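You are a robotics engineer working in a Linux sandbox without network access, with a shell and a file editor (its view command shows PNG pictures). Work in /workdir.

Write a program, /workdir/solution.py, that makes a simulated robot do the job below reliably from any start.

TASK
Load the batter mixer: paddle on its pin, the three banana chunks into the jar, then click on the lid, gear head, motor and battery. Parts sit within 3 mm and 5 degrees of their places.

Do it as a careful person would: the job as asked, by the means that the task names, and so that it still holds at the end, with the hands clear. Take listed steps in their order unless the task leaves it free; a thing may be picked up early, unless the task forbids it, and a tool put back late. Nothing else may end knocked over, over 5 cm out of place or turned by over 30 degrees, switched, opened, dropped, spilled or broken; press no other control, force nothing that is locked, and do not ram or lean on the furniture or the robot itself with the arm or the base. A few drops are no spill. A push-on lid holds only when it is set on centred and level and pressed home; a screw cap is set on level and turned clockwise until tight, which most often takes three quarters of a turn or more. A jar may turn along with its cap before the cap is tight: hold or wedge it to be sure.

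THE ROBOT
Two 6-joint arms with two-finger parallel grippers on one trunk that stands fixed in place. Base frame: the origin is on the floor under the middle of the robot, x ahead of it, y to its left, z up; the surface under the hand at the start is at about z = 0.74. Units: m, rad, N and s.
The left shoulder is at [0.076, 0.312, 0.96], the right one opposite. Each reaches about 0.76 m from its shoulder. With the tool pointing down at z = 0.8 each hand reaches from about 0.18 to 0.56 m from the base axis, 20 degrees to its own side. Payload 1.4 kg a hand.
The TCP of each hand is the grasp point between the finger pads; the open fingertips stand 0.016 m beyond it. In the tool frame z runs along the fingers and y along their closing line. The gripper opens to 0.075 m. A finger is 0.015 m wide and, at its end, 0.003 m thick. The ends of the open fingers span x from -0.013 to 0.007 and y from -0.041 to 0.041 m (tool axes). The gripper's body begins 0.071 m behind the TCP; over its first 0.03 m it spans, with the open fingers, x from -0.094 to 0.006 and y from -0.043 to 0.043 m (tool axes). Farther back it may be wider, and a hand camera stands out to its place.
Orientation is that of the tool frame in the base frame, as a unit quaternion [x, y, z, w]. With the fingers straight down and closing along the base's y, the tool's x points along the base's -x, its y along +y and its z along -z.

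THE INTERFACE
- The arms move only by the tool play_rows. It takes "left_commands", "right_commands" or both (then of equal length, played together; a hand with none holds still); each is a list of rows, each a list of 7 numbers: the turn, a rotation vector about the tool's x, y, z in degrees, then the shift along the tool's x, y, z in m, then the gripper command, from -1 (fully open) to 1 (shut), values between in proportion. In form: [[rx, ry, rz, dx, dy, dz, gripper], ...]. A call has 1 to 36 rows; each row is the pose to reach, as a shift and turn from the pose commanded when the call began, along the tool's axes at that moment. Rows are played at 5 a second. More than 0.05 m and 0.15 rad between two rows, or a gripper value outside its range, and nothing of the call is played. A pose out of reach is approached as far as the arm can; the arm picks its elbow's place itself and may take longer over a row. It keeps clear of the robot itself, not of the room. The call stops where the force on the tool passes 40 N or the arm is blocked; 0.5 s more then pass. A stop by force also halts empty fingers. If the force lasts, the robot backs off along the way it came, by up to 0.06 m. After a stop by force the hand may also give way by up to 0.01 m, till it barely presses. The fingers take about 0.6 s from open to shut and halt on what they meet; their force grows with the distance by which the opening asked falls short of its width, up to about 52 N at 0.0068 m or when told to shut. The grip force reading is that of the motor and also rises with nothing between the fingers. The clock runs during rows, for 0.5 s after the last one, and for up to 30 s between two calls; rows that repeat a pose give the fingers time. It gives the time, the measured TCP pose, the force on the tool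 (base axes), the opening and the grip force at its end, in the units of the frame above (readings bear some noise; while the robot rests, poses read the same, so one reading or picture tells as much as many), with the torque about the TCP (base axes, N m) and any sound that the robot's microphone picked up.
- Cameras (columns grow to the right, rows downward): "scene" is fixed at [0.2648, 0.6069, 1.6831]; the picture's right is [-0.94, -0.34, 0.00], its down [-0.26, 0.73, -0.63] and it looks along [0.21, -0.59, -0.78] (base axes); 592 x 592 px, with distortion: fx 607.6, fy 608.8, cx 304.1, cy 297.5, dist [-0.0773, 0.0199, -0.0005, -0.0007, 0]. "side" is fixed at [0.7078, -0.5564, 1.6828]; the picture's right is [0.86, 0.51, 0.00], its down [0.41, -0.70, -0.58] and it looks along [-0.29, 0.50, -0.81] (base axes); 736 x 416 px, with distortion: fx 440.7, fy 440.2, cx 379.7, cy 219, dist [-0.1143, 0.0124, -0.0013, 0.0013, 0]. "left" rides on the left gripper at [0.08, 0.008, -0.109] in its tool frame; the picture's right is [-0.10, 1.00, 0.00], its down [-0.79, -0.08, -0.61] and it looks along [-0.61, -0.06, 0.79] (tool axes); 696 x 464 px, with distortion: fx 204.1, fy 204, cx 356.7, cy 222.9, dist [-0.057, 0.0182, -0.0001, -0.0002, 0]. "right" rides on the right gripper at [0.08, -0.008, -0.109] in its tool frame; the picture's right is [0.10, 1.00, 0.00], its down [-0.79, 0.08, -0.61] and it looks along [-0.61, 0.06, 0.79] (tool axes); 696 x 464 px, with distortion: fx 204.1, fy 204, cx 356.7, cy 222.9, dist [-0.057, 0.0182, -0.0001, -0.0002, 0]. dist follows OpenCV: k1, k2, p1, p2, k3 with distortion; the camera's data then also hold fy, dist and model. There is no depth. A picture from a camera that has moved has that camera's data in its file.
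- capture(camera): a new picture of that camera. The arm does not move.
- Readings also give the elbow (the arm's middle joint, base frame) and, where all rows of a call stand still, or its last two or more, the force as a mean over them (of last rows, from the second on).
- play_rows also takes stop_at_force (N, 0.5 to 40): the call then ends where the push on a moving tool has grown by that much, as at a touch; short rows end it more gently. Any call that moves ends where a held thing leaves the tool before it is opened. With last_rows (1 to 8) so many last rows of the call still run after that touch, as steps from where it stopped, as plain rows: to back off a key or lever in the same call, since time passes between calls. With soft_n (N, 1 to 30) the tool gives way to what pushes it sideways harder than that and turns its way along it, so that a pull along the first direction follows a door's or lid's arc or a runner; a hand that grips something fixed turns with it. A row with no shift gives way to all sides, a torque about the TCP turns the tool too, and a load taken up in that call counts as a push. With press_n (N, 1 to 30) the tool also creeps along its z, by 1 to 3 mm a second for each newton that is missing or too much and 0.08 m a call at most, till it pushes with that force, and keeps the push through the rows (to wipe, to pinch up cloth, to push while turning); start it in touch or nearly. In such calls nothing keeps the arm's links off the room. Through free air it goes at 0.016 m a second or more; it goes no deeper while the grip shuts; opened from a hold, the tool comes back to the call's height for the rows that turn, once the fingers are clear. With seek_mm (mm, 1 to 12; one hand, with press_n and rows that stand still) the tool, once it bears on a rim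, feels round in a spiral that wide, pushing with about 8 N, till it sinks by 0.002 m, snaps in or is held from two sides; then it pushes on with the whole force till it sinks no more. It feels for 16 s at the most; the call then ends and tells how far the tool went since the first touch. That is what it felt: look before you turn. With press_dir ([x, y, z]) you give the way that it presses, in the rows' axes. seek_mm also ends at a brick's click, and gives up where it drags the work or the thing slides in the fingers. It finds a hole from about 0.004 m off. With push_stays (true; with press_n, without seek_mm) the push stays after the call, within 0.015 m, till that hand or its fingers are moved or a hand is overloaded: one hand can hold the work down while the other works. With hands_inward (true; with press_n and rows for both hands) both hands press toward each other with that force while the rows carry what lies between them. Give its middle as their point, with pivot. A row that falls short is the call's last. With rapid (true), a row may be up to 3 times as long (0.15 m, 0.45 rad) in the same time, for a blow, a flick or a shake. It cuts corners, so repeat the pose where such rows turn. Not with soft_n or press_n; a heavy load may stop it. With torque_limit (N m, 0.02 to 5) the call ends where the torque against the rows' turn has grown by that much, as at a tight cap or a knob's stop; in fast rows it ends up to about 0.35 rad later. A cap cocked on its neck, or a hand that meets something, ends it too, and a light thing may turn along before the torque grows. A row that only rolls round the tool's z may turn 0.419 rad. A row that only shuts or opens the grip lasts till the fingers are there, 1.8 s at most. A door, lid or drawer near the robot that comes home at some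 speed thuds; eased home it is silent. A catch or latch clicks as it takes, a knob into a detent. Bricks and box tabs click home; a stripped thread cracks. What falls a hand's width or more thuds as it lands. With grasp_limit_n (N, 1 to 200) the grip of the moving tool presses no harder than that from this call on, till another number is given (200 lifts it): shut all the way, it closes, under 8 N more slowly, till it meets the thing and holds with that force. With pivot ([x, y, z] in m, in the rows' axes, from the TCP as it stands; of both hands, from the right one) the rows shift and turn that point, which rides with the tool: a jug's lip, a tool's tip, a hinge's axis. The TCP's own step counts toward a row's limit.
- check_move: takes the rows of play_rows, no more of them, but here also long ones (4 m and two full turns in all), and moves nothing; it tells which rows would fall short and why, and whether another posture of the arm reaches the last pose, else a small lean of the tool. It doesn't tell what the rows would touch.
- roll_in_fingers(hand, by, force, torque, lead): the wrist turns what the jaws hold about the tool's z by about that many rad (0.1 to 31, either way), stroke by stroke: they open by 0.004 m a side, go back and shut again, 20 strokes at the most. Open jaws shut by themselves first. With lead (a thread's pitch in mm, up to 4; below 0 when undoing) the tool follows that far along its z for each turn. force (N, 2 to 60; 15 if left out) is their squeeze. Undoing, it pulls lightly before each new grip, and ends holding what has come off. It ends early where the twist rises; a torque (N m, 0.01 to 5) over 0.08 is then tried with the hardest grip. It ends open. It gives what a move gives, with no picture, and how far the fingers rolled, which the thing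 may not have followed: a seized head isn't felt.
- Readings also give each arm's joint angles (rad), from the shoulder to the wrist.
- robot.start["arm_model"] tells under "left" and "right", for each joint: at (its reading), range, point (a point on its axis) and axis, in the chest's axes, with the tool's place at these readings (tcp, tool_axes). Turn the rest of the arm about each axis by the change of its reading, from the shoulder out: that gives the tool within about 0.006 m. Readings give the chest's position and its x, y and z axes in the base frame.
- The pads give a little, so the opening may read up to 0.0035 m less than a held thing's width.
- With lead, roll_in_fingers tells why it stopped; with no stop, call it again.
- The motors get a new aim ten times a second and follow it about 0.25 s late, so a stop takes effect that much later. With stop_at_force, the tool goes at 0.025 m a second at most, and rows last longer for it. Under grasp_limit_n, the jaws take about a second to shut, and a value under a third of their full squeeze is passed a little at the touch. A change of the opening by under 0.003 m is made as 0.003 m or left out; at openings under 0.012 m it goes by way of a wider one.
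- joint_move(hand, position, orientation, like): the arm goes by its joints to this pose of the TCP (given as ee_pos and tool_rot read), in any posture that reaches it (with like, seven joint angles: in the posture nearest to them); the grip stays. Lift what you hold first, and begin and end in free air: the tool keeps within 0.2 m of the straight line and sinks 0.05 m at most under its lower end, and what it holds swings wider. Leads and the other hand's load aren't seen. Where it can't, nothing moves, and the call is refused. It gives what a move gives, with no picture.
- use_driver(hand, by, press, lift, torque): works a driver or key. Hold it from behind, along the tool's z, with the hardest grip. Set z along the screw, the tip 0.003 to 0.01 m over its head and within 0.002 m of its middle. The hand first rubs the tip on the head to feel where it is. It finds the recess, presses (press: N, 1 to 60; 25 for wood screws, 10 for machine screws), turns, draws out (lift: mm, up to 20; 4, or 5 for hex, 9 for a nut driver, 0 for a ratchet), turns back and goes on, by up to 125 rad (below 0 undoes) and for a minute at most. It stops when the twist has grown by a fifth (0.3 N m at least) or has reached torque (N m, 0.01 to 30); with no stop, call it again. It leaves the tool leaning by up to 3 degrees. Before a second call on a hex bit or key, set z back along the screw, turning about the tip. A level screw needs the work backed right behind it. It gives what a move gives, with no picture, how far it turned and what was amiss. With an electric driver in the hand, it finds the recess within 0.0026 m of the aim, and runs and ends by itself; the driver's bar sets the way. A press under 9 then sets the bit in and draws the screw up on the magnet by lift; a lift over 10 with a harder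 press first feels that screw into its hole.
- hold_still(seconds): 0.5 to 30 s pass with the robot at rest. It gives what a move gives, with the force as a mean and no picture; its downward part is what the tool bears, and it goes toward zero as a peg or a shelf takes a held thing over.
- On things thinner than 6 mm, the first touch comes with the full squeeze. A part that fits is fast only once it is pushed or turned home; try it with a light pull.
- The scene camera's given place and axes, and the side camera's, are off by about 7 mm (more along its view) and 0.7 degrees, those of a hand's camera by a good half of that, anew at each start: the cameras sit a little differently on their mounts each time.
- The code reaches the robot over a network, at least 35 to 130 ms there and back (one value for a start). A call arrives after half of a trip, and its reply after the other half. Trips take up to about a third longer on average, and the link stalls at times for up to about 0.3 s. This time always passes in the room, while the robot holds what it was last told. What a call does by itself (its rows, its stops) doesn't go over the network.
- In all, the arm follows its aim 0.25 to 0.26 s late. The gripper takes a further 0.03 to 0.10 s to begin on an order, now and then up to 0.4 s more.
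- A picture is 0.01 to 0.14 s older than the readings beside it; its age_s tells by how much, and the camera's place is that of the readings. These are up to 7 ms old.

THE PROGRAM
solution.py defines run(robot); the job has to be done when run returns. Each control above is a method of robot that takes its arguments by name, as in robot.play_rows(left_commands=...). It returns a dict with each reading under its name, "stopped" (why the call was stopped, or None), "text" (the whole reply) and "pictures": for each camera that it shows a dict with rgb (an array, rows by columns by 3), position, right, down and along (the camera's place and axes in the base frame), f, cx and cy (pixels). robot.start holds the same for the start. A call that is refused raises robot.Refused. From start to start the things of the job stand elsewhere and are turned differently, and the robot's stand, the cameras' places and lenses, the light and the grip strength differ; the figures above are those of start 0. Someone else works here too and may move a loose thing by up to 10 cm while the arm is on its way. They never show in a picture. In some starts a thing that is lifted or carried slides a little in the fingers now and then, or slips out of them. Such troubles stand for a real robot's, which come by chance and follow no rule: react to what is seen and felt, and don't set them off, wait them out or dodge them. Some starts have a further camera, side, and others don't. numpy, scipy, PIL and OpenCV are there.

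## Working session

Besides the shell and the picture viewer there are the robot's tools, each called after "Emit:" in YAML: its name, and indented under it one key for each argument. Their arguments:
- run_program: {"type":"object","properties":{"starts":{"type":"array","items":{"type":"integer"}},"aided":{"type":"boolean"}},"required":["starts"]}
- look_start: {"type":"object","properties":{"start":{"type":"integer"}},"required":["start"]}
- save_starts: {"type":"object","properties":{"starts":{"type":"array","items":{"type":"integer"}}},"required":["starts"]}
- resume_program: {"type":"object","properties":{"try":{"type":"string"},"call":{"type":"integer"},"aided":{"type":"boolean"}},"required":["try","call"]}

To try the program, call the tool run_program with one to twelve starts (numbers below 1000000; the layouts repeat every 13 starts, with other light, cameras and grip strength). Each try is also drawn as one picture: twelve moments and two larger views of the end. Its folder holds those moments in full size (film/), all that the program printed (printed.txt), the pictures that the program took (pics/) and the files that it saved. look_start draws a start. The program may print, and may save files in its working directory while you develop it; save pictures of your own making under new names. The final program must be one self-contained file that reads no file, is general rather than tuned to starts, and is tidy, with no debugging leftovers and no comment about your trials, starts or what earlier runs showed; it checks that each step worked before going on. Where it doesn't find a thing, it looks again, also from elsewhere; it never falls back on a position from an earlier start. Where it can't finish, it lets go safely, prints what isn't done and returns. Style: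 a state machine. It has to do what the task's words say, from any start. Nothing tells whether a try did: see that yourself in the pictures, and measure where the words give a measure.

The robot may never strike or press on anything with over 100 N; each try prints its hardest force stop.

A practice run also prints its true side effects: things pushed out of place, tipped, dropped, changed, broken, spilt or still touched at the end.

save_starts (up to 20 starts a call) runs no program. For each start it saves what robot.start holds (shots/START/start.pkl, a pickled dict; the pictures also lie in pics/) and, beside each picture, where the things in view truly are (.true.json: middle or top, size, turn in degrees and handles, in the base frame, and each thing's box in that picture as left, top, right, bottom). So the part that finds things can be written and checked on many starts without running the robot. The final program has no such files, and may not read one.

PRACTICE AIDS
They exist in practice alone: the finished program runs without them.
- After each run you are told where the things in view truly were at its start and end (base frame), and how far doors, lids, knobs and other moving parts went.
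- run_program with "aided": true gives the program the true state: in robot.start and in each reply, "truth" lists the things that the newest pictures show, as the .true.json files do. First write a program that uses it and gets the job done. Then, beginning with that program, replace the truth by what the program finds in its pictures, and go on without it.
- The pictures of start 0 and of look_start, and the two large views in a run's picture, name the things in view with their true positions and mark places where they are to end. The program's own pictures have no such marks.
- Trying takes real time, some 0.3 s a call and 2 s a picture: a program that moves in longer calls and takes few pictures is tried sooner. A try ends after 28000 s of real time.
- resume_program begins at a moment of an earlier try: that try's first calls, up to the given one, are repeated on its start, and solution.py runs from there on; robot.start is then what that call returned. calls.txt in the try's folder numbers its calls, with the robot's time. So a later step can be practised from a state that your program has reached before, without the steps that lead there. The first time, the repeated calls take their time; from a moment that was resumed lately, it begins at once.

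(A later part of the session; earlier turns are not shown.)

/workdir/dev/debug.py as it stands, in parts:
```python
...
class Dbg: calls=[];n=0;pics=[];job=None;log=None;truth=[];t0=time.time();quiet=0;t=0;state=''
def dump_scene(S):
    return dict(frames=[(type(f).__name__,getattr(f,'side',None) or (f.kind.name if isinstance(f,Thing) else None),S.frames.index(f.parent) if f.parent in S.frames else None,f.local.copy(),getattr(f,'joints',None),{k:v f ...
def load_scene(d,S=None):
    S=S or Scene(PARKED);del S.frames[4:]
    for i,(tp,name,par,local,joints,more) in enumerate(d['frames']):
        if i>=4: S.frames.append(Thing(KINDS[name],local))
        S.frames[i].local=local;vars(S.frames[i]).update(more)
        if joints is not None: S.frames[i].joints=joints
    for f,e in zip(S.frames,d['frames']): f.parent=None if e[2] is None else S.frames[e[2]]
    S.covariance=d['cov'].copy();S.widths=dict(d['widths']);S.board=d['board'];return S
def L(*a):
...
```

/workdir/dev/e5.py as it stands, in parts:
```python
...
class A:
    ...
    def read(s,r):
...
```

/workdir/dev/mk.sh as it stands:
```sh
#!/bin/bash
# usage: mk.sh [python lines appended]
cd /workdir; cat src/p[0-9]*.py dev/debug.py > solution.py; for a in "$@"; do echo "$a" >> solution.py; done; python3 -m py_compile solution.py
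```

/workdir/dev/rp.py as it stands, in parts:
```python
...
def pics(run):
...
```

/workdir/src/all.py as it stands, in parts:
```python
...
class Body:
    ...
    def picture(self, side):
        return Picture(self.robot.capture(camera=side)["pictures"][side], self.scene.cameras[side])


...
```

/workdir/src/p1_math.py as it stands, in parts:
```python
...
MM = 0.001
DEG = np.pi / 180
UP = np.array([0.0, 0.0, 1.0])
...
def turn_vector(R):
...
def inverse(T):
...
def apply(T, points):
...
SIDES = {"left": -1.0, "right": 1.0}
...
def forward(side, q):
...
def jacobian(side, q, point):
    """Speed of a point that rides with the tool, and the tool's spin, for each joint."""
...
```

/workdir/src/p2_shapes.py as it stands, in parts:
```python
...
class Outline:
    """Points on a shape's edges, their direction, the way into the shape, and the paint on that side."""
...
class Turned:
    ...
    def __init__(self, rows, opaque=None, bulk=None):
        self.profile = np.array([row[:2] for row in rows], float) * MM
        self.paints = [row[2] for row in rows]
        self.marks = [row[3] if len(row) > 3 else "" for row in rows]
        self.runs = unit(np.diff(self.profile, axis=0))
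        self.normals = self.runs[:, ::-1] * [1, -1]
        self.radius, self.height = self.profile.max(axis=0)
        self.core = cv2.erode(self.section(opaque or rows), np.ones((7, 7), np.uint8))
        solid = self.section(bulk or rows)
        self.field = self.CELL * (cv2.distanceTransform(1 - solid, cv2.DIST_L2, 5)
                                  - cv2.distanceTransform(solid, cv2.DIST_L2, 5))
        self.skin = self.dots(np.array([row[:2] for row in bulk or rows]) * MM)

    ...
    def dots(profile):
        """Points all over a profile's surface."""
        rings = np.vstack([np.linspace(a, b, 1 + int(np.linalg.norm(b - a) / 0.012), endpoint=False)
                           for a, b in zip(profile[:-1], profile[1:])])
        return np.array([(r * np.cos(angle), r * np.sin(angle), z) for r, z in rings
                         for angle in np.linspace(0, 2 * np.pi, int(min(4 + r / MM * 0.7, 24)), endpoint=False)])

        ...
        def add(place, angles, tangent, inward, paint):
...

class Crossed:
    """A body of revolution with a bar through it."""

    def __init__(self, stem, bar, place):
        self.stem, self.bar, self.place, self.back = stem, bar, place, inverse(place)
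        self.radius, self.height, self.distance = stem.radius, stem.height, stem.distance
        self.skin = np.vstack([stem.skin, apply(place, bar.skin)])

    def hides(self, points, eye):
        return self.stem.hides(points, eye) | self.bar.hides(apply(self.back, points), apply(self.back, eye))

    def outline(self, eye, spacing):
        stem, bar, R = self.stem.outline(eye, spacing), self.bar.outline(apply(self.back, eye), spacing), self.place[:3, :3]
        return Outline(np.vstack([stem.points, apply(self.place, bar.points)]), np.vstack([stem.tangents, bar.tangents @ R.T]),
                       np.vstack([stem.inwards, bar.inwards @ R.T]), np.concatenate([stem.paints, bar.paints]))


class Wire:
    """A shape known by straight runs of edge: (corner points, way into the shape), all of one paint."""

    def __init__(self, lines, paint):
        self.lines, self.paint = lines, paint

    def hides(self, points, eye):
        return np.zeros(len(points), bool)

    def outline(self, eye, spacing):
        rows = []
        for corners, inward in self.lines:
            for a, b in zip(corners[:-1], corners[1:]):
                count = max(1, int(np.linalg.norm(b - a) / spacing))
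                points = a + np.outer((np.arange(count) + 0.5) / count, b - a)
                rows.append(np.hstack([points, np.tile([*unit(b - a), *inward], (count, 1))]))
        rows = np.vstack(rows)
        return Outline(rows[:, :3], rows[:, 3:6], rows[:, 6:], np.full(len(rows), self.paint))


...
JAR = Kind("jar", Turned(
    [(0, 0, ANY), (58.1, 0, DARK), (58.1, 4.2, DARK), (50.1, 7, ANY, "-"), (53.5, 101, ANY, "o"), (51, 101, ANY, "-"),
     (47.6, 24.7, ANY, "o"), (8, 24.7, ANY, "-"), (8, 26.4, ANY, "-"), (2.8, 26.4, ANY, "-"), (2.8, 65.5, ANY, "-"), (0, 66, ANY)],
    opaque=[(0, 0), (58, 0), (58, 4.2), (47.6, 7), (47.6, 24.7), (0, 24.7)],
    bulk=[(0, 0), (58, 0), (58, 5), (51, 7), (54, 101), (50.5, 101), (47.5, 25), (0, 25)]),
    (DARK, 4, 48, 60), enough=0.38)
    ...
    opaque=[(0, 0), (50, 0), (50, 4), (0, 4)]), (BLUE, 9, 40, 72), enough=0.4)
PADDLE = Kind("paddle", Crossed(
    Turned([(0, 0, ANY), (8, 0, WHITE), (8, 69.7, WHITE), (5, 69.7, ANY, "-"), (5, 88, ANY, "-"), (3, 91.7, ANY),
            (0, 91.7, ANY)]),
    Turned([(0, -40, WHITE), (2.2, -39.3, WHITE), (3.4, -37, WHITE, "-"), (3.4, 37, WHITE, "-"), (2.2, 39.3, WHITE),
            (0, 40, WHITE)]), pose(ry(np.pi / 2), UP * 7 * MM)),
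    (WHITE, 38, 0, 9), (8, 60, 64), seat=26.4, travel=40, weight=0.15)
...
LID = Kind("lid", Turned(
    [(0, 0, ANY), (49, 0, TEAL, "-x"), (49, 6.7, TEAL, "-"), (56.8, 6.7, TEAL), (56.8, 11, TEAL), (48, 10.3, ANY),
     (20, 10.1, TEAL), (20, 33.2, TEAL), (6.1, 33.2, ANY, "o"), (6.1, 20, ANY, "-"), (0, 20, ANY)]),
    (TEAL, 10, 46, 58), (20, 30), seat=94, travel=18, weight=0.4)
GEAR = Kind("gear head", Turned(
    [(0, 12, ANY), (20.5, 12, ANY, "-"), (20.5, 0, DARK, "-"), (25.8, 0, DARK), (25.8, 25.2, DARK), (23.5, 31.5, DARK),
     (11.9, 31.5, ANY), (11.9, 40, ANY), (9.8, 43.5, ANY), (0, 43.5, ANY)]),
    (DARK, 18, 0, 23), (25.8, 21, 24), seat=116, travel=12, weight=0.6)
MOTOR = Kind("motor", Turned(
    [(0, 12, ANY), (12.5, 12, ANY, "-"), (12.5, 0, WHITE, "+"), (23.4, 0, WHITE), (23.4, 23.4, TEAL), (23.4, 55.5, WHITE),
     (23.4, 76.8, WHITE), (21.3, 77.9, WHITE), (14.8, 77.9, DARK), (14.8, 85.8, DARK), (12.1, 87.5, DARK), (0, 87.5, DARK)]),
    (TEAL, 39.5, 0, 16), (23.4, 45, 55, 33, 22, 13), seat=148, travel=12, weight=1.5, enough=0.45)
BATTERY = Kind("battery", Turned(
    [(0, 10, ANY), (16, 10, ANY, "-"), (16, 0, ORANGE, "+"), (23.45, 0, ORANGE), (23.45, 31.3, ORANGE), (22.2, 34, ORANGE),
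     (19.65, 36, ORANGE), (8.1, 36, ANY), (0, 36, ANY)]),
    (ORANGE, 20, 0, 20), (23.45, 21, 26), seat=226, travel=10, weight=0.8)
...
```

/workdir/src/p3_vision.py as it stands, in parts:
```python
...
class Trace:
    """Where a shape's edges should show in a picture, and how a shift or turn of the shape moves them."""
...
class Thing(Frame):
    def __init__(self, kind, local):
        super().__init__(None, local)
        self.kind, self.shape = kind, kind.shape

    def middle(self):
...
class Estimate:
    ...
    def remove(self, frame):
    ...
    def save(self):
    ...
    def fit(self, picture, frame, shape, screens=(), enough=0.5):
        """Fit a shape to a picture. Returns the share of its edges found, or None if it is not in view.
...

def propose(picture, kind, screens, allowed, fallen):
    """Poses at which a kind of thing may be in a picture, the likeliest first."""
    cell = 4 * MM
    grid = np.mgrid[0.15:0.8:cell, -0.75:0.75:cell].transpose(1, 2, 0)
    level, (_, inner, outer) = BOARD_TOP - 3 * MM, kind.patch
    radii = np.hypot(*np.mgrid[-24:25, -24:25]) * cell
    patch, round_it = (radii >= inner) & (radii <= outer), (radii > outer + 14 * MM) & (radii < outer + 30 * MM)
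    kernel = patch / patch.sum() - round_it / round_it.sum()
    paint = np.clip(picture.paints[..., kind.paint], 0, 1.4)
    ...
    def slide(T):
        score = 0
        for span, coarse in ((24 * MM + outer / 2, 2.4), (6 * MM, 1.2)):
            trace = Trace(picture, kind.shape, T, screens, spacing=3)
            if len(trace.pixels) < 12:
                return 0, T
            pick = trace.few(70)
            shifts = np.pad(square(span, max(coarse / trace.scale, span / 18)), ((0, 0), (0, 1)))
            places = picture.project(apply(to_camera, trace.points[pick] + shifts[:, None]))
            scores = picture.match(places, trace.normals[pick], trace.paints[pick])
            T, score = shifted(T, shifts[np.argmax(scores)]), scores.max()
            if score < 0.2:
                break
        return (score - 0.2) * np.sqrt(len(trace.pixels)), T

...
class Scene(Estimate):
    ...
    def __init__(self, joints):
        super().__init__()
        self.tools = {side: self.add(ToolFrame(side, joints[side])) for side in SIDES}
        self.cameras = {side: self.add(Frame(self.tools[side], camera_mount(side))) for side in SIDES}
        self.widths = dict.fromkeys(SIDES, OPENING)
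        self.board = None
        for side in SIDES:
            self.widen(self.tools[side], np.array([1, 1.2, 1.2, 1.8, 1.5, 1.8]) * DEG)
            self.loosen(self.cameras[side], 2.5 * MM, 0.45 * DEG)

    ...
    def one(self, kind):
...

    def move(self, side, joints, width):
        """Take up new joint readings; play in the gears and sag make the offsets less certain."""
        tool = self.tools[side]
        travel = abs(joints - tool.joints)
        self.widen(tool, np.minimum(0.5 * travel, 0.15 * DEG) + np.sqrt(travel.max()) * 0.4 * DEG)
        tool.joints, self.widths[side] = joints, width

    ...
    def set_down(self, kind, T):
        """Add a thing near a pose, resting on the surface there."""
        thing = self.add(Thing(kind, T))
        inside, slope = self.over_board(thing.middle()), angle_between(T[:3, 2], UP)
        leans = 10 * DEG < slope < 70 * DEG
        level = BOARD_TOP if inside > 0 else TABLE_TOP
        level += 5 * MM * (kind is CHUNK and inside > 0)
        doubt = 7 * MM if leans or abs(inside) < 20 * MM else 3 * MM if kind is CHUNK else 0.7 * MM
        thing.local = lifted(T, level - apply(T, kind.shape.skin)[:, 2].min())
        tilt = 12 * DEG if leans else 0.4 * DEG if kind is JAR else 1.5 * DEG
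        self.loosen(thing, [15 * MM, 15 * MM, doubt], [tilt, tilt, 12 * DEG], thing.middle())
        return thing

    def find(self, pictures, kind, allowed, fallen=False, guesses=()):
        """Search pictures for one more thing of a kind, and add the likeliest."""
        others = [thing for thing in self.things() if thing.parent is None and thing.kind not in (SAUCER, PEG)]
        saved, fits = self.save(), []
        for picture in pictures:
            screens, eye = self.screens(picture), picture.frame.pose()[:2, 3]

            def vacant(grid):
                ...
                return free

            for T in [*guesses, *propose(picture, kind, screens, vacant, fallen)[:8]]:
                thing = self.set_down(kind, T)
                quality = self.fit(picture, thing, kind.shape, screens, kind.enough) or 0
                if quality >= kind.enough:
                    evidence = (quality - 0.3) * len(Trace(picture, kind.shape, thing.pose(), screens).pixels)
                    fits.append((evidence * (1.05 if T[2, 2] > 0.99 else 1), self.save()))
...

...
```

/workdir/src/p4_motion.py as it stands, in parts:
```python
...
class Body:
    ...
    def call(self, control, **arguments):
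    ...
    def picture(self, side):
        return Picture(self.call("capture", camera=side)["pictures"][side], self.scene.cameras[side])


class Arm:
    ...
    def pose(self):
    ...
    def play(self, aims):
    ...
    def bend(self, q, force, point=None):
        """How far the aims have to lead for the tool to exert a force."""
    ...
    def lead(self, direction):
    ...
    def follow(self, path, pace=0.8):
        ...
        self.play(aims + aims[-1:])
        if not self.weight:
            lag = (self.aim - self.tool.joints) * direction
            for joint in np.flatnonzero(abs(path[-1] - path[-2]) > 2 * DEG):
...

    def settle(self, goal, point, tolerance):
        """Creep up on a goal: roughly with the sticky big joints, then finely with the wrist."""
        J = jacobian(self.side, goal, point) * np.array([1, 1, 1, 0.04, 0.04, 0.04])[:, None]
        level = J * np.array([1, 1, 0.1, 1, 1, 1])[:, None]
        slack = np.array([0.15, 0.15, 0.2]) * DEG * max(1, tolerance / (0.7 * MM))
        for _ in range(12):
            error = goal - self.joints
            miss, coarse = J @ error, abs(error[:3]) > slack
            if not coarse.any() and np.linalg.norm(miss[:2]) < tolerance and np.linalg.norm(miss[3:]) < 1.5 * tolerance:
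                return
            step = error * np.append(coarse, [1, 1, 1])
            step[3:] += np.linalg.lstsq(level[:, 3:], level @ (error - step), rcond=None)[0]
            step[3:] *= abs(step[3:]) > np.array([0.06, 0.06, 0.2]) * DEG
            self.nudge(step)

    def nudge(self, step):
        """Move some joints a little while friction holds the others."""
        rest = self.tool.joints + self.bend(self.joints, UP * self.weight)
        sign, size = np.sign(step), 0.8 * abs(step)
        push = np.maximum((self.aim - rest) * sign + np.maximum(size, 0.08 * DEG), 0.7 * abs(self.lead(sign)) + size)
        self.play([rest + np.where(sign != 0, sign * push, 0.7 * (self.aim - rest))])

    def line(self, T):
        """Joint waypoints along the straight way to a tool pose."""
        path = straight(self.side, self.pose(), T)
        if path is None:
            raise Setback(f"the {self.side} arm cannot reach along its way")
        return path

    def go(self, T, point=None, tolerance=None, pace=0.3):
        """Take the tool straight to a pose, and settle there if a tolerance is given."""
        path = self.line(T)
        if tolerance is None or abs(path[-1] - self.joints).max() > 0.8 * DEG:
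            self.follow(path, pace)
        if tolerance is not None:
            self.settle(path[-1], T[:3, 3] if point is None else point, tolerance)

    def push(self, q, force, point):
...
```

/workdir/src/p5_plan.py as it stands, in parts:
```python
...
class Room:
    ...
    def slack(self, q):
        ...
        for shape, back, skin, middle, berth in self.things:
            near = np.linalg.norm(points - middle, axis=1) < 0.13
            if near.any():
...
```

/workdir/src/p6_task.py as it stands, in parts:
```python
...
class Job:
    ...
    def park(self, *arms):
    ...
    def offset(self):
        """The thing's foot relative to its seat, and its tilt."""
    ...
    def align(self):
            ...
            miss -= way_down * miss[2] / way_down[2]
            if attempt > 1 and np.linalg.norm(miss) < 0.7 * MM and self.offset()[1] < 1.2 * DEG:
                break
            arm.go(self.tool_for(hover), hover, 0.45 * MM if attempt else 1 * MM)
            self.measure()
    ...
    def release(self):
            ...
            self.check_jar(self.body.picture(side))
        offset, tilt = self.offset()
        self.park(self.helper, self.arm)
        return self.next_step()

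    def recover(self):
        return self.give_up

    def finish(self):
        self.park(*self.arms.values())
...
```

```bash
cd /workdir; cat runs/022_start1/log.txt | cut -c1-200
```

```text
== carry lid #224 t=0 real=0
1 [0.25, -1.2, 0.9, -0.8, -0.4, 0.4] [-0.12, -0.01, -0.1, 0.02, 0.0, -0.0]
1 [0.25, -1.2, 0.9, -0.8, -0.4, 0.4] [-0.05, 0.04, -0.08, 0.02, 0.01, -0.0]
1 [-0.25, 1.2, -0.9, 0.8, 0.4, -0.4] [-0.07, 0.75, -0.61, 0.04, -0.01, 0.0]
1 [-0.25, 1.2, -0.9, 0.8, 0.4, -0.4] [-0.07, 0.4, -0.22, 0.01, -0.01, 0.0]
1 [0.32, -1.56, 1.17, -1.04, -0.52, 0.52] [0.02, -0.03, 0.03, -0.0, -0.09, -0.01]
1 [0.32, -1.56, 1.17, -1.04, -0.52, 0.52] [0.09, 0.01, 0.02, 0.01, 0.01, 0.11]
1 [-0.32, 1.56, -1.17, 1.04, 0.52, -0.52] [0.05, 0.29, -0.03, -0.01, -0.01, 0.0]
1 [-0.32, 1.56, -1.17, 1.04, 0.52, -0.52] [-0.0, 0.48, 0.01, 0.0, 0.0, -0.0]
1 [0.4, -1.92, 1.44, -1.28, -0.64, 0.64] [0.02, 0.04, -0.04, -0.0, -0.0, 0.12]
1 [0.4, -1.92, 1.44, -1.28, -0.64, 0.64] [0.08, -0.03, 0.03, 0.0, 0.01, 0.11]
1 [-0.4, 1.92, -1.44, 1.28, 0.64, -0.64] [-0.17, 0.49, -0.01, 0.0, -0.02, 0.0]
1 [-0.4, 1.92, -1.44, 1.28, 0.64, -0.64] [-0.04, 0.56, -0.32, 0.09, 0.01, -0.0]
1 [0.48, -2.28, 1.71, -1.52, -0.76, 0.76] [0.12, 0.01, 0.0, 0.0, -0.0, 0.17]
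1 [0.48, -2.28, 1.71, -1.52, -0.76, 0.76] [0.08, 0.04, -0.06, 0.04, 0.01, 0.23]
1 [-0.48, 2.28, -1.71, 1.52, 0.76, -0.76] [-0.09, 0.79, -0.85, -0.04, -0.01, 0.0]
1 [-0.48, 2.28, -1.71, 1.52, 0.76, -0.76] [-0.16, 0.54, -0.75, 0.03, -0.02, 0.0]
1 [0.55, -2.64, 1.98, -1.76, -0.88, 0.88] [0.03, 0.02, -0.15, 0.07, -0.15, 0.17]
1 [0.55, -2.64, 1.98, -1.76, -0.88, 0.88] [0.01, 0.16, -0.19, 0.02, -0.12, 0.0]
1 [-0.55, 2.64, -1.98, 1.76, 0.88, -0.88] [0.0, 1.07, -1.69, 0.27, -0.0, 0.0]
1 [-0.55, 2.64, -1.98, 1.76, 0.88, -0.88] [0.04, 1.19, -1.94, 0.52, -0.01, 0.0]
1 [0.65, -3.12, 2.34, -2.08, -1.04, 1.04] [0.1, 0.15, -0.39, -0.0, -0.11, 0.29]
1 [0.65, -3.12, 2.34, -2.08, -1.04, 1.04] [0.08, 0.18, -0.17, -0.0, -0.11, 0.23]
1 [-0.65, 3.12, -2.34, 2.08, 1.04, -1.04] [0.02, 1.48, -2.32, 0.1, 0.11, 0.0]
1 [-0.65, 3.12, -2.34, 2.08, 1.04, -1.04] [-0.12, 0.84, -1.39, 0.32, 0.0, -0.0]
1 [0.75, -3.6, 2.7, -2.4, -1.2, 1.2] [0.12, 0.04, -0.09, -0.01, -0.17, 0.29]
1 [0.75, -3.6, 2.7, -2.4, -1.2, 1.2] [-0.02, 0.12, -0.32, 0.02, -0.22, 0.28]
1 [-0.75, 3.6, -2.7, 2.4, 1.2, -1.2] [-0.04, 1.03, -1.4, -0.33, 0.12, -0.0]
1 [-0.75, 3.6, -2.7, 2.4, 1.2, -1.2] [0.06, 0.45, -0.8, 0.43, 0.27, 0.0]
2 [0.25, -1.2, 0.9, -0.8, -0.4, 0.4] [0.02, 0.03, -0.08, 0.02, -0.01, 0.0]
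2 [0.25, -1.2, 0.9, -0.8, -0.4, 0.4] [-0.14, 0.02, -0.03, 0.02, -0.11, -0.0]
2 [-0.25, 1.2, -0.9, 0.8, 0.4, -0.4] [-0.02, 0.26, -0.48, 0.33, 0.12, -0.0]
2 [-0.25, 1.2, -0.9, 0.8, 0.4, -0.4] [-0.09, 0.45, -0.97, 0.9, -0.01, 0.0]
2 [0.32, -1.56, 1.17, -1.04, -0.52, 0.52] [-0.01, 0.17, -0.33, 0.27, 0.0, -0.0]
2 [0.32, -1.56, 1.17, -1.04, -0.52, 0.52] [0.01, 0.03, -0.1, 0.11, -0.0, 0.12]
2 [-0.32, 1.56, -1.17, 1.04, 0.52, -0.52] [0.0, 0.66, -1.41, 1.29, -0.0, 0.0]
2 [-0.32, 1.56, -1.17, 1.04, 0.52, -0.52] [-0.01, 0.29, -0.6, 0.54, 0.0, -0.12]
2 [0.4, -1.92, 1.44, -1.28, -0.64, 0.64] [-0.02, 0.05, -0.13, 0.07, 0.0, 0.11]
2 [0.4, -1.92, 1.44, -1.28, -0.64, 0.64] [0.07, 0.08, -0.77, 0.74, -0.02, 0.12]
2 [-0.4, 1.92, -1.44, 1.28, 0.64, -0.64] [-0.07, 0.83, -1.08, 0.86, 0.02, -0.0]
2 [-0.4, 1.92, -1.44, 1.28, 0.64, -0.64] [0.02, 0.67, -1.4, 1.19, -0.01, 0.0]
2 [0.48, -2.28, 1.71, -1.52, -0.76, 0.76] [0.12, 0.11, -0.6, 0.55, -0.0, 0.17]
2 [0.48, -2.28, 1.71, -1.52, -0.76, 0.76] [-0.07, 0.03, -0.1, 0.09, -0.13, 0.23]
2 [-0.48, 2.28, -1.71, 1.52, 0.76, -0.76] [0.07, 1.23, -2.1, 1.67, 0.13, 0.11]
2 [-0.48, 2.28, -1.71, 1.52, 0.76, -0.76] [0.02, 0.61, -1.23, 1.01, -0.0, 0.0]
2 [0.55, -2.64, 1.98, -1.76, -0.88, 0.88] [0.01, -0.06, 0.05, -0.09, -0.0, 0.17]
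2 [0.55, -2.64, 1.98, -1.76, -0.88, 0.88] [-0.12, 0.29, -0.7, 0.61, 0.0, 0.11]
2 [-0.55, 2.64, -1.98, 1.76, 0.88, -0.88] [-0.08, 1.72, -3.44, 2.69, -0.01, 0.0]
2 [-0.55, 2.64, -1.98, 1.76, 0.88, -0.88] [0.05, 1.23, -2.57, 2.01, 0.02, -0.0]
2 [0.65, -3.12, 2.34, -2.08, -1.04, 1.04] [0.03, 0.24, -0.61, 0.44, -0.01, 0.17]
2 [0.65, -3.12, 2.34, -2.08, -1.04, 1.04] [0.04, 0.11, -0.59, 0.46, -0.18, 0.4]
2 [-0.65, 3.12, -2.34, 2.08, 1.04, -1.04] [-0.15, 2.05, -3.72, 2.71, -0.11, -0.0]
2 [-0.65, 3.12, -2.34, 2.08, 1.04, -1.04] [-0.01, 0.87, -1.72, 1.12, 0.12, -0.06]
2 [0.75, -3.6, 2.7, -2.4, -1.2, 1.2] [0.01, -0.22, 0.4, -0.29, -0.12, 0.34]
2 [0.75, -3.6, 2.7, -2.4, -1.2, 1.2] [0.08, -0.15, 0.29, -0.18, -0.11, 0.23]
2 [-0.75, 3.6, -2.7, 2.4, 1.2, -1.2] [-0.01, 1.6, -3.17, 2.03, 0.12, -0.23]
2 [-0.75, 3.6, -2.7, 2.4, 1.2, -1.2] [-0.03, 2.87, -6.21, 3.56, 0.09, 0.01]
```

```bash
cd /workdir; python3 - <<'E'
p='src/p2_shapes.py';s=open(p).read()
old=s[s.index("class Crossed:"):s.index("class Wire:")]
new='''class Joined:
    """Two shapes as one, the second at a place in the frame of the first."""

    def __init__(self, first, second, place):
        self.first, self.second, self.place, self.back = first, second, place, inverse(place)
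        self.skin = np.vstack([first.skin, apply(place, second.skin)])
        self.radius, self.height = first.radius, self.skin[:, 2].max()

    def distance(self, points):
        return np.minimum(self.first.distance(points), self.second.distance(apply(self.back, points)))

    def hides(self, points, eye):
        return self.first.hides(points, eye) | self.second.hides(apply(self.back, points), apply(self.back, eye))

    def outline(self, eye, spacing):
        a, b, R = self.first.outline(eye, spacing), self.second.outline(apply(self.back, eye), spacing), self.place[:3, :3]
        return Outline(np.vstack([a.points, apply(self.place, b.points)]), np.vstack([a.tangents, b.tangents @ R.T]),
                       np.vstack([a.inwards, b.inwards @ R.T]), np.concatenate([a.paints, b.paints]))


'''
s=s.replace(old,new).replace("Crossed(","Joined(").replace("seat=94, travel=18","seat=93, travel=17")
s=s.replace("""self.skin = self.dots(np.array([row[:2] for row in bulk or rows]) * MM)""","""self.skin = self.dots(np.array([row[:2] for row in bulk or rows]) * MM)""")
s=s.replace("for a, b in zip(profile[:-1], profile[1:])])\n        return np.array([(r","for a, b in zip(profile[:-1], profile[1:])] + [profile[-1:]])\n        return np.array([(r")
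open(p,'w').write(s)

p='src/p3_vision.py';s=open(p).read()
s=s.replace("""    def __init__(self, kind, local):
        super().__init__(None, local)
        self.kind, self.shape = kind, kind.shape
""","""    def __init__(self, kind, local, shape=None):
        super().__init__(None, local)
        self.kind, self.shape = kind, shape or kind.shape
""")
s=s.replace("def propose(picture, kind, screens, allowed, fallen):","def propose(picture, kind, shape, screens, allowed, fallen):")
s=s.replace("trace = Trace(picture, kind.shape, T, screens, spacing=3)","trace = Trace(picture, shape, T, screens, spacing=3)")
s=s.replace("        self.board = None\n","        self.board, self.mixer = None, JAR.shape\n")
s=s.replace("""    def move(self, side, joints, width):""","""    def shape_of(self, kind):
        return self.mixer if kind is JAR else kind.shape

    def join(self, part):
        \"\"\"Make a part that has clicked on a piece of the jar's shape.\"\"\"
        self.remove(part)
        self.mixer = self.one(JAR).shape = Joined(self.mixer, part.shape, pose(p=UP * part.kind.seat))

    def move(self, side, joints, width):""")
s=s.replace("thing = self.add(Thing(kind, T))","thing = self.add(Thing(kind, T, self.shape_of(kind)))")
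s=s.replace("saved, fits = self.save(), []\n        for picture in pictures:","saved, fits, shape = self.save(), [], self.shape_of(kind)\n        for picture in pictures:")
s=s.replace("propose(picture, kind, screens, vacant, fallen)","propose(picture, kind, shape, screens, vacant, fallen)")
s=s.replace("self.fit(picture, thing, kind.shape, screens, kind.enough)","self.fit(picture, thing, shape, screens, kind.enough)")
s=s.replace("len(Trace(picture, kind.shape, thing.pose(), screens).pixels)","len(Trace(picture, shape, thing.pose(), screens).pixels)")
open(p,'w').write(s)

p='src/p5_plan.py';s=open(p).read()
s=s.replace("near = np.linalg.norm(points - middle, axis=1) < 0.13","near = np.linalg.norm(points - middle, axis=1) < 0.08 + max(shape.height / 2, 0.05)")
open(p,'w').write(s)

p='src/p4_motion.py';s=open(p).read()
old=s[s.index("    def settle("):s.index("    def line(")]
new='''    def settle(self, goal, point, tolerance):
        """Bring a point over its goal with the nimble wrist, moving as few of the sticky big joints as will do."""
        allowed = np.array([tolerance, tolerance, 1.2 * MM + tolerance, 1 * DEG, 1 * DEG, 4 * DEG])
        J = jacobian(self.side, goal, point) / allowed[:, None]
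        stress = np.array([4, 4, 1, 1, 1, 1])

        def size(miss):
            return max(np.hypot(*miss[:2]), abs(miss[2]), np.hypot(*miss[3:5]), abs(miss[5]))

        for _ in range(12):
            miss = J @ (goal - self.joints)
            if size(miss) < 1:
                return
            for big in ([], [0], [2], [1], [0, 2], [0, 1], [0, 1, 2]):
                step, moving = np.zeros(6), big + [3, 4, 5]
                step[moving] = np.linalg.lstsq(J[:, moving] * stress[:, None], miss * stress, rcond=None)[0]
                if size(miss - J @ step) < 0.8:
                    break
            self.nudge(step * (np.linalg.norm(J * step, axis=0) > 0.4))

    def nudge(self, step):
        """Move some joints a little while friction holds the others."""
        before, sign, size = self.tool.joints, np.sign(step), 0.7 * abs(step)
        rest = before + self.bend(self.joints, UP * self.weight)
        push = np.maximum((self.aim - rest) * sign + np.maximum(size, 0.12 * DEG), 0.85 * abs(self.lead(sign)) + size)
        aim = rest + np.where(sign != 0, sign * push, (self.friction[0] - self.friction[1]) / 2)
        self.play([aim, aim])
        self.learn_friction(sign * ((self.tool.joints - before) * sign > 0.2 * DEG))

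    def learn_friction(self, direction):
        """Take up how far the joints that have just moved trail their aims."""
        lag = (self.aim - self.tool.joints - self.bend(self.joints, UP * self.weight)) * direction
        for joint in np.flatnonzero(direction):
            row = int(direction[joint] < 0)
            self.friction[row, joint] += 0.35 * (np.clip(lag[joint], 0.1 * DEG, 2.6 * DEG) - self.friction[row, joint])

'''
s=s.replace(old,new)
old=s[s.index("        if not self.weight:\n            lag ="):s.index("    def settle(")]
s=s.replace(old,"        self.learn_friction(np.sign(direction) * (abs(path[-1] - path[-2]) > 2 * DEG))\n\n")
open(p,'w').write(s)

p='src/p6_task.py';s=open(p).read()
s=s.replace("""        offset, tilt = self.offset()
        self.park(self.helper, self.arm)
""","""        offset, tilt = self.offset()
        if thing.kind is LID:
            self.scene.remove(self.scene.one(PADDLE))
        if thing.kind is not PADDLE:
            self.scene.join(thing)
        self.thing = None
        self.park(self.helper, self.arm)
""")
s=s.replace("np.linalg.norm(miss) < 0.7 * MM and self.offset()[1] < 1.2 * DEG","np.linalg.norm(miss) < 0.8 * MM and self.offset()[1] < 1.5 * DEG").replace("0.45 * MM if attempt else 1 * MM","0.5 * MM if attempt else 1 * MM")
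open(p,'w').write(s)

p='dev/debug.py';s=open(p).read()
s=s.replace("widths=dict(S.widths),board=S.board)","widths=dict(S.widths),board=S.board,depth=depth(S.mixer))")
s=s.replace("def dump_scene(S):","def depth(m): return 1+depth(m.first) if isinstance(m,Joined) else 0\ndef dump_scene(S):")
s=s.replace("    S.covariance=d['cov'].copy();","    S.mixer=JAR.shape\n    for k in (LID,GEAR,MOTOR,BATTERY)[:d.get('depth',0)]: S.mixer=Joined(S.mixer,k.shape,pose(p=UP*k.seat))\n    if S.one(JAR): S.one(JAR).shape=S.mixer\n    S.covariance=d['cov'].copy();")
open(p,'w').write(s)
E
dev/mk.sh "RESUME='/workdir/runs/021_start1/state224_carry.pkl'" "STOP=lambda job,name: name=='choose' and len(job.steps)==2"
```

```text
(no output)
```

Emit:
resume_program:
  try: "021_start1"
  call: 224
  aided: true

```text
start 1: the program ran to its end; ended at 271 s after 2 calls; force stops 0; side effects: mixer lid is still touched; picture: runs/023_start1/film.png
truly, at the start (base frame, m): mixer jar middle [0.54, 0.006, 0.804], turned 0.0 degrees; mixing paddle middle [0.492, 0.187, 0.8], turned -16.0 degrees; banana chunk middle [0.494, 0.343, 0.772], turned -91.0 degrees; banana chunk middle [0.488, 0.285, 0.772], turned -41.0 degrees; banana chunk middle [0.543, 0.309, 0.772], turned 9.0 degrees; splash lid middle [0.46, -0.296, 0.771], turned -91.0 degrees; gear head middle [0.49, -0.434, 0.776], turned 25.0 degrees; motor unit middle [0.592, -0.184, 0.777], turned 142.0 degrees; battery pack middle [0.591, -0.367, 0.772], turned 159.0 degrees; banana saucer middle [0.509, 0.312, 0.76], turned -91.0 degrees
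truly, at the end (base frame, m): mixer jar middle [0.54, 0.006, 0.804], turned 0.0 degrees; mixing paddle middle [0.54, 0.006, 0.827], turned -33.0 degrees; banana chunk middle [0.553, -0.023, 0.798], turned -105.0 degrees; banana chunk middle [0.533, 0.033, 0.794], turned -33.0 degrees; banana chunk middle [0.524, -0.012, 0.794], turned -117.0 degrees; splash lid middle [0.544, 0.004, 0.906], turned -63.0 degrees; gear head middle [0.49, -0.434, 0.776], turned 25.0 degrees; motor unit middle [0.589, -0.186, 0.777], turned -130.0 degrees; battery pack middle [0.591, -0.367, 0.772], turned 159.0 degrees; mixer board middle [0.519, -0.013, 0.762], turned -91.0 degrees; banana saucer middle [0.509, 0.312, 0.76], turned -91.0 degrees; mixer leaflet middle [0.769, 0.032, 0.873], turned -90.0 degrees
self.arms[s].weight for s in SIDES}))
                                                                   ~~~~~^^^^^^^^^^^^^^^^^^
  File "solution.py", line 962, in call
    self.scene.move(side, read_joints(reply, side), reply[side + "_grip_width"])
                          ~~~~~~~~~~~^^^^^^^^^^^^^
  File "solution.py", line 934, in read_joints
    q = np.array(reply[side + "_joint angles"], float)[[0, 1, 3, 4, 5, 6]]
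                 ~~~~~^^^^^^^^^^^^^^^^^^^^^^^^
KeyError: 'left_joint angles'

left to do 4 calls 226 real 12
```

```bash
cd /workdir; grep -v "paddle" runs/023_start1/log.txt | cut -c1-200
```

```text
== carry lid #224 t=0 real=0
== align lid #225 t=271 real=11
Traceback (most recent call last):
  File "solution.py", line 1934, in run
    try: job.run()
         ~~~~~~~^^
  File "solution.py", line 1470, in run
    state = state()
  File "solution.py", line 1922, in g
    try: return f(self)
                ~^^^^^^
  File "solution.py", line 1756, in align
    picture = self.body.picture(arm.side)
  File "solution.py", line 1877, in picture
    r=self.call('capture',camera=side);d=r['pictures'][side];Dbg.truth=r.get('truth') or []
  File "solution.py", line 1869, in call
    close_pics(self.scene) if control!='capture' else 0;Dbg.n+=1;r=_call(self,control,**k);Dbg.t=r['time'];Dbg.last=r;Dbg.calls.append(dict(n=Dbg.n,state=Dbg.state,k=k,r={a:b for a,b in r.items() if a
                                                                   ~~~~~^^^^^^^^^^^^^^^^^^
  File "solution.py", line 962, in call
    self.scene.move(side, read_joints(reply, side), reply[side + "_grip_width"])
                          ~~~~~~~~~~~^^^^^^^^^^^^^
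  File "solution.py", line 934, in read_joints
    q = np.array(reply[side + "_joint angles"], float)[[0, 1, 3, 4, 5, 6]]
                 ~~~~~^^^^^^^^^^^^^^^^^^^^^^^^
KeyError: 'left_joint angles'
```

```bash
cd /workdir/dev; cat > a4.py <<'E'
from rp import *
P=pics('021_start1')
print(P[22]['pic'])
# creep between the last readings and each picture
for side in SIDES:
    M=None
    for i,e in enumerate(P):
        if e['side']!=side: continue
        S=load_scene(e['before']);d=e['pic'];C=pose(np.array([d['right'],d['down'],d['along']]).T,d['position'])
        m=inverse(forward(side,S.tools[side].joints))@C
        if M is None: M=m
        D=m@inverse(M)
        print(side,i,e['state'],D[:3,3]*1000,turn_vector(D[:3,:3])/DEG)
E
OMP_NUM_THREADS=1 python3 a4.py
```

```text
{'position': array([ 0.4, -0.1,  0.9]), 'right': array([-0.5,  0.8, -0.1]), 'down': array([0.1, 0.2, 1. ]), 'along': array([ 0.8,  0.5, -0.1]), 'f': 204.1, 'cx': 356.7, 'cy': 222.9, 'fy': 204.0, 'dist': array([-0.1,  0. , -0. , -0. ,  0. ]), 'model': 'radial', 'age_s': 0.038}
left 0 approach [ 0. -0.  0.] [-0.  0.  0.]
left 1 grasp [ 0.3 -0.3 -0. ] [-0.   0.1  0.2]
left 2 grasp [-0.1 -0.   0.1] [-0.1  0.   0.1]
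left 3 grasp [ 0.6 -0.2 -0. ] [-0.   0.1  0.1]
left 4 drop [ 0.2 -0.3  0.2] [-0.1  0.2  0.1]
left 5 drop [-0.2  0.1  0.3] [-0.1  0.1  0.1]
left 6 approach [ 0.5 -0.2  0.2] [-0.1  0.1  0.2]
left 7 grasp [-0.2 -0.2  0.1] [0.  0.1 0.1]
left 8 grasp [ 0.1 -0.3  0.3] [-0.  0.  0.]
left 9 grasp [ 0.3 -0.1  0. ] [-0.   0.1  0. ]
left 10 drop [-0.2 -0.2  0.8] [0.  0.1 0. ]
left 11 drop [ 0.3 -0.1  0.5] [-0.1  0.2 -0. ]
left 12 approach [0.2 0.2 0.2] [-0.1  0.1  0.2]
left 13 grasp [ 0.1  0.  -0.2] [-0.1  0.   0.1]
left 14 grasp [ 0.2 -0.2 -0. ] [-0.1  0.1  0.1]
left 15 grasp [ 0.1 -0.1  0. ] [-0.   0.1  0. ]
left 16 drop [-0.1 -0.1  0.7] [-0.   0.1  0.1]
left 17 drop [ 0.2 -0.5  0.7] [0.1 0.2 0.1]
left 24 align [-0.4 -0.2  0.3] [0.  0.1 0.1]
left 26 align [ 0.  -0.1  0.5] [-0.   0.1  0.1]
left 28 align [-0.3 -0.4  0.5] [0.  0.  0.1]
left 30 align [-0.3 -0.2  0.3] [-0.   0.1  0.1]
left 32 align [-0.1 -0.1  0.4] [-0.   0.1  0.1]
left 34 align [ 0.  -0.   0.4] [-0.   0.1  0. ]
left 36 insert [-0.2 -0.   0.5] [-0.   0.1  0. ]
left 38 insert [ 0.1 -0.6  0.4] [-0.   0.1  0.1]
left 39 release [ 0.1 -0.5  0.4] [-0.   0.1  0.1]
right 18 approach [ 0. -0.  0.] [ 0.  0. -0.]
right 19 grasp [ 0.8  0.5 -0.3] [-0.1  0.2  0. ]
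right 20 grasp [-0.5  0.3 -0. ] [-0.  -0.1 -0.1]
right 21 grasp [ 1.   0.  -0.3] [-0.   0.2 -0.1]
right 22 align [0.3 0.5 0. ] [-0.1  0.1  0. ]
right 23 align [0.4 0.6 0.1] [-0.   0.2  0. ]
right 25 align [ 0.1  0.4 -0.3] [-0.   0.1  0. ]
right 27 align [ 0.5  0.3 -0.2] [ 0.   0.2 -0. ]
right 29 align [ 0.5  0.4 -0.1] [-0.   0.2 -0. ]
right 31 align [0.2 0.7 0.1] [-0.1  0.1 -0. ]
right 33 align [ 0.1  0.5 -0.2] [0.  0.1 0. ]
right 35 insert [ 0.3  0.4 -0.1] [-0.   0.1  0. ]
right 37 insert [0.3 0.4 0. ] [0.  0.1 0. ]
right 40 release [ 0.4  0.6 -0.2] [-0.   0.2  0. ]
```

```bash
cd /workdir; python3 - <<'E'
p='src/p4_motion.py';s=open(p).read()
s=s.replace("""self.call("capture", camera=side)["pictures"][side]""","""self.robot.capture(camera=side)["pictures"][side]""")
open(p,'w').write(s)
p='dev/debug.py';s=open(p).read()
s=s.replace("r=self.call('capture',camera=side);d=","Dbg.n+=1;r=self.robot.capture(camera=side);d=")
open(p,'w').write(s)
E
dev/mk.sh "RESUME='/workdir/runs/021_start1/state224_carry.pkl'" "STOP=lambda job,name: name=='choose' and len(job.steps)==2"
```

```text
(no output)
```

Emit:
resume_program:
  try: "021_start1"
  call: 224
  aided: true

```text
start 1: the program ran to its end; ended at 406 s after 111 calls; force stops 0; side effects: none; picture: runs/024_start1/film.png
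truly, at the start (base frame, m): mixer jar middle [0.54, 0.006, 0.804], turned 0.0 degrees; mixing paddle middle [0.492, 0.187, 0.8], turned -16.0 degrees; banana chunk middle [0.494, 0.343, 0.772], turned -91.0 degrees; banana chunk middle [0.488, 0.285, 0.772], turned -41.0 degrees; banana chunk middle [0.543, 0.309, 0.772], turned 9.0 degrees; splash lid middle [0.46, -0.296, 0.771], turned -91.0 degrees; gear head middle [0.49, -0.434, 0.776], turned 25.0 degrees; motor unit middle [0.592, -0.184, 0.777], turned 142.0 degrees; battery pack middle [0.591, -0.367, 0.772], turned 159.0 degrees; banana saucer middle [0.509, 0.312, 0.76], turned -91.0 degrees
truly, at the end (base frame, m): mixer jar middle [0.541, 0.007, 0.804], turned -1.0 degrees; mixing paddle middle [0.54, 0.007, 0.827], turned -33.0 degrees; banana chunk middle [0.553, -0.023, 0.798], turned -104.0 degrees; banana chunk middle [0.534, 0.034, 0.794], turned -34.0 degrees; banana chunk middle [0.525, -0.011, 0.794], turned -117.0 degrees; splash lid middle [0.542, 0.007, 0.865], turned -60.0 degrees; gear head middle [0.542, 0.007, 0.889], turned 84.0 degrees; motor unit middle [0.589, -0.186, 0.778], turned -130.0 degrees; battery pack middle [0.592, -0.367, 0.772], turned 159.0 degrees; banana saucer middle [0.509, 0.312, 0.76], turned -91.0 degrees; mixer board middle [0.519, -0.013, 0.762], turned -91.0 degrees
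left to do 2 calls 335 real 255
```

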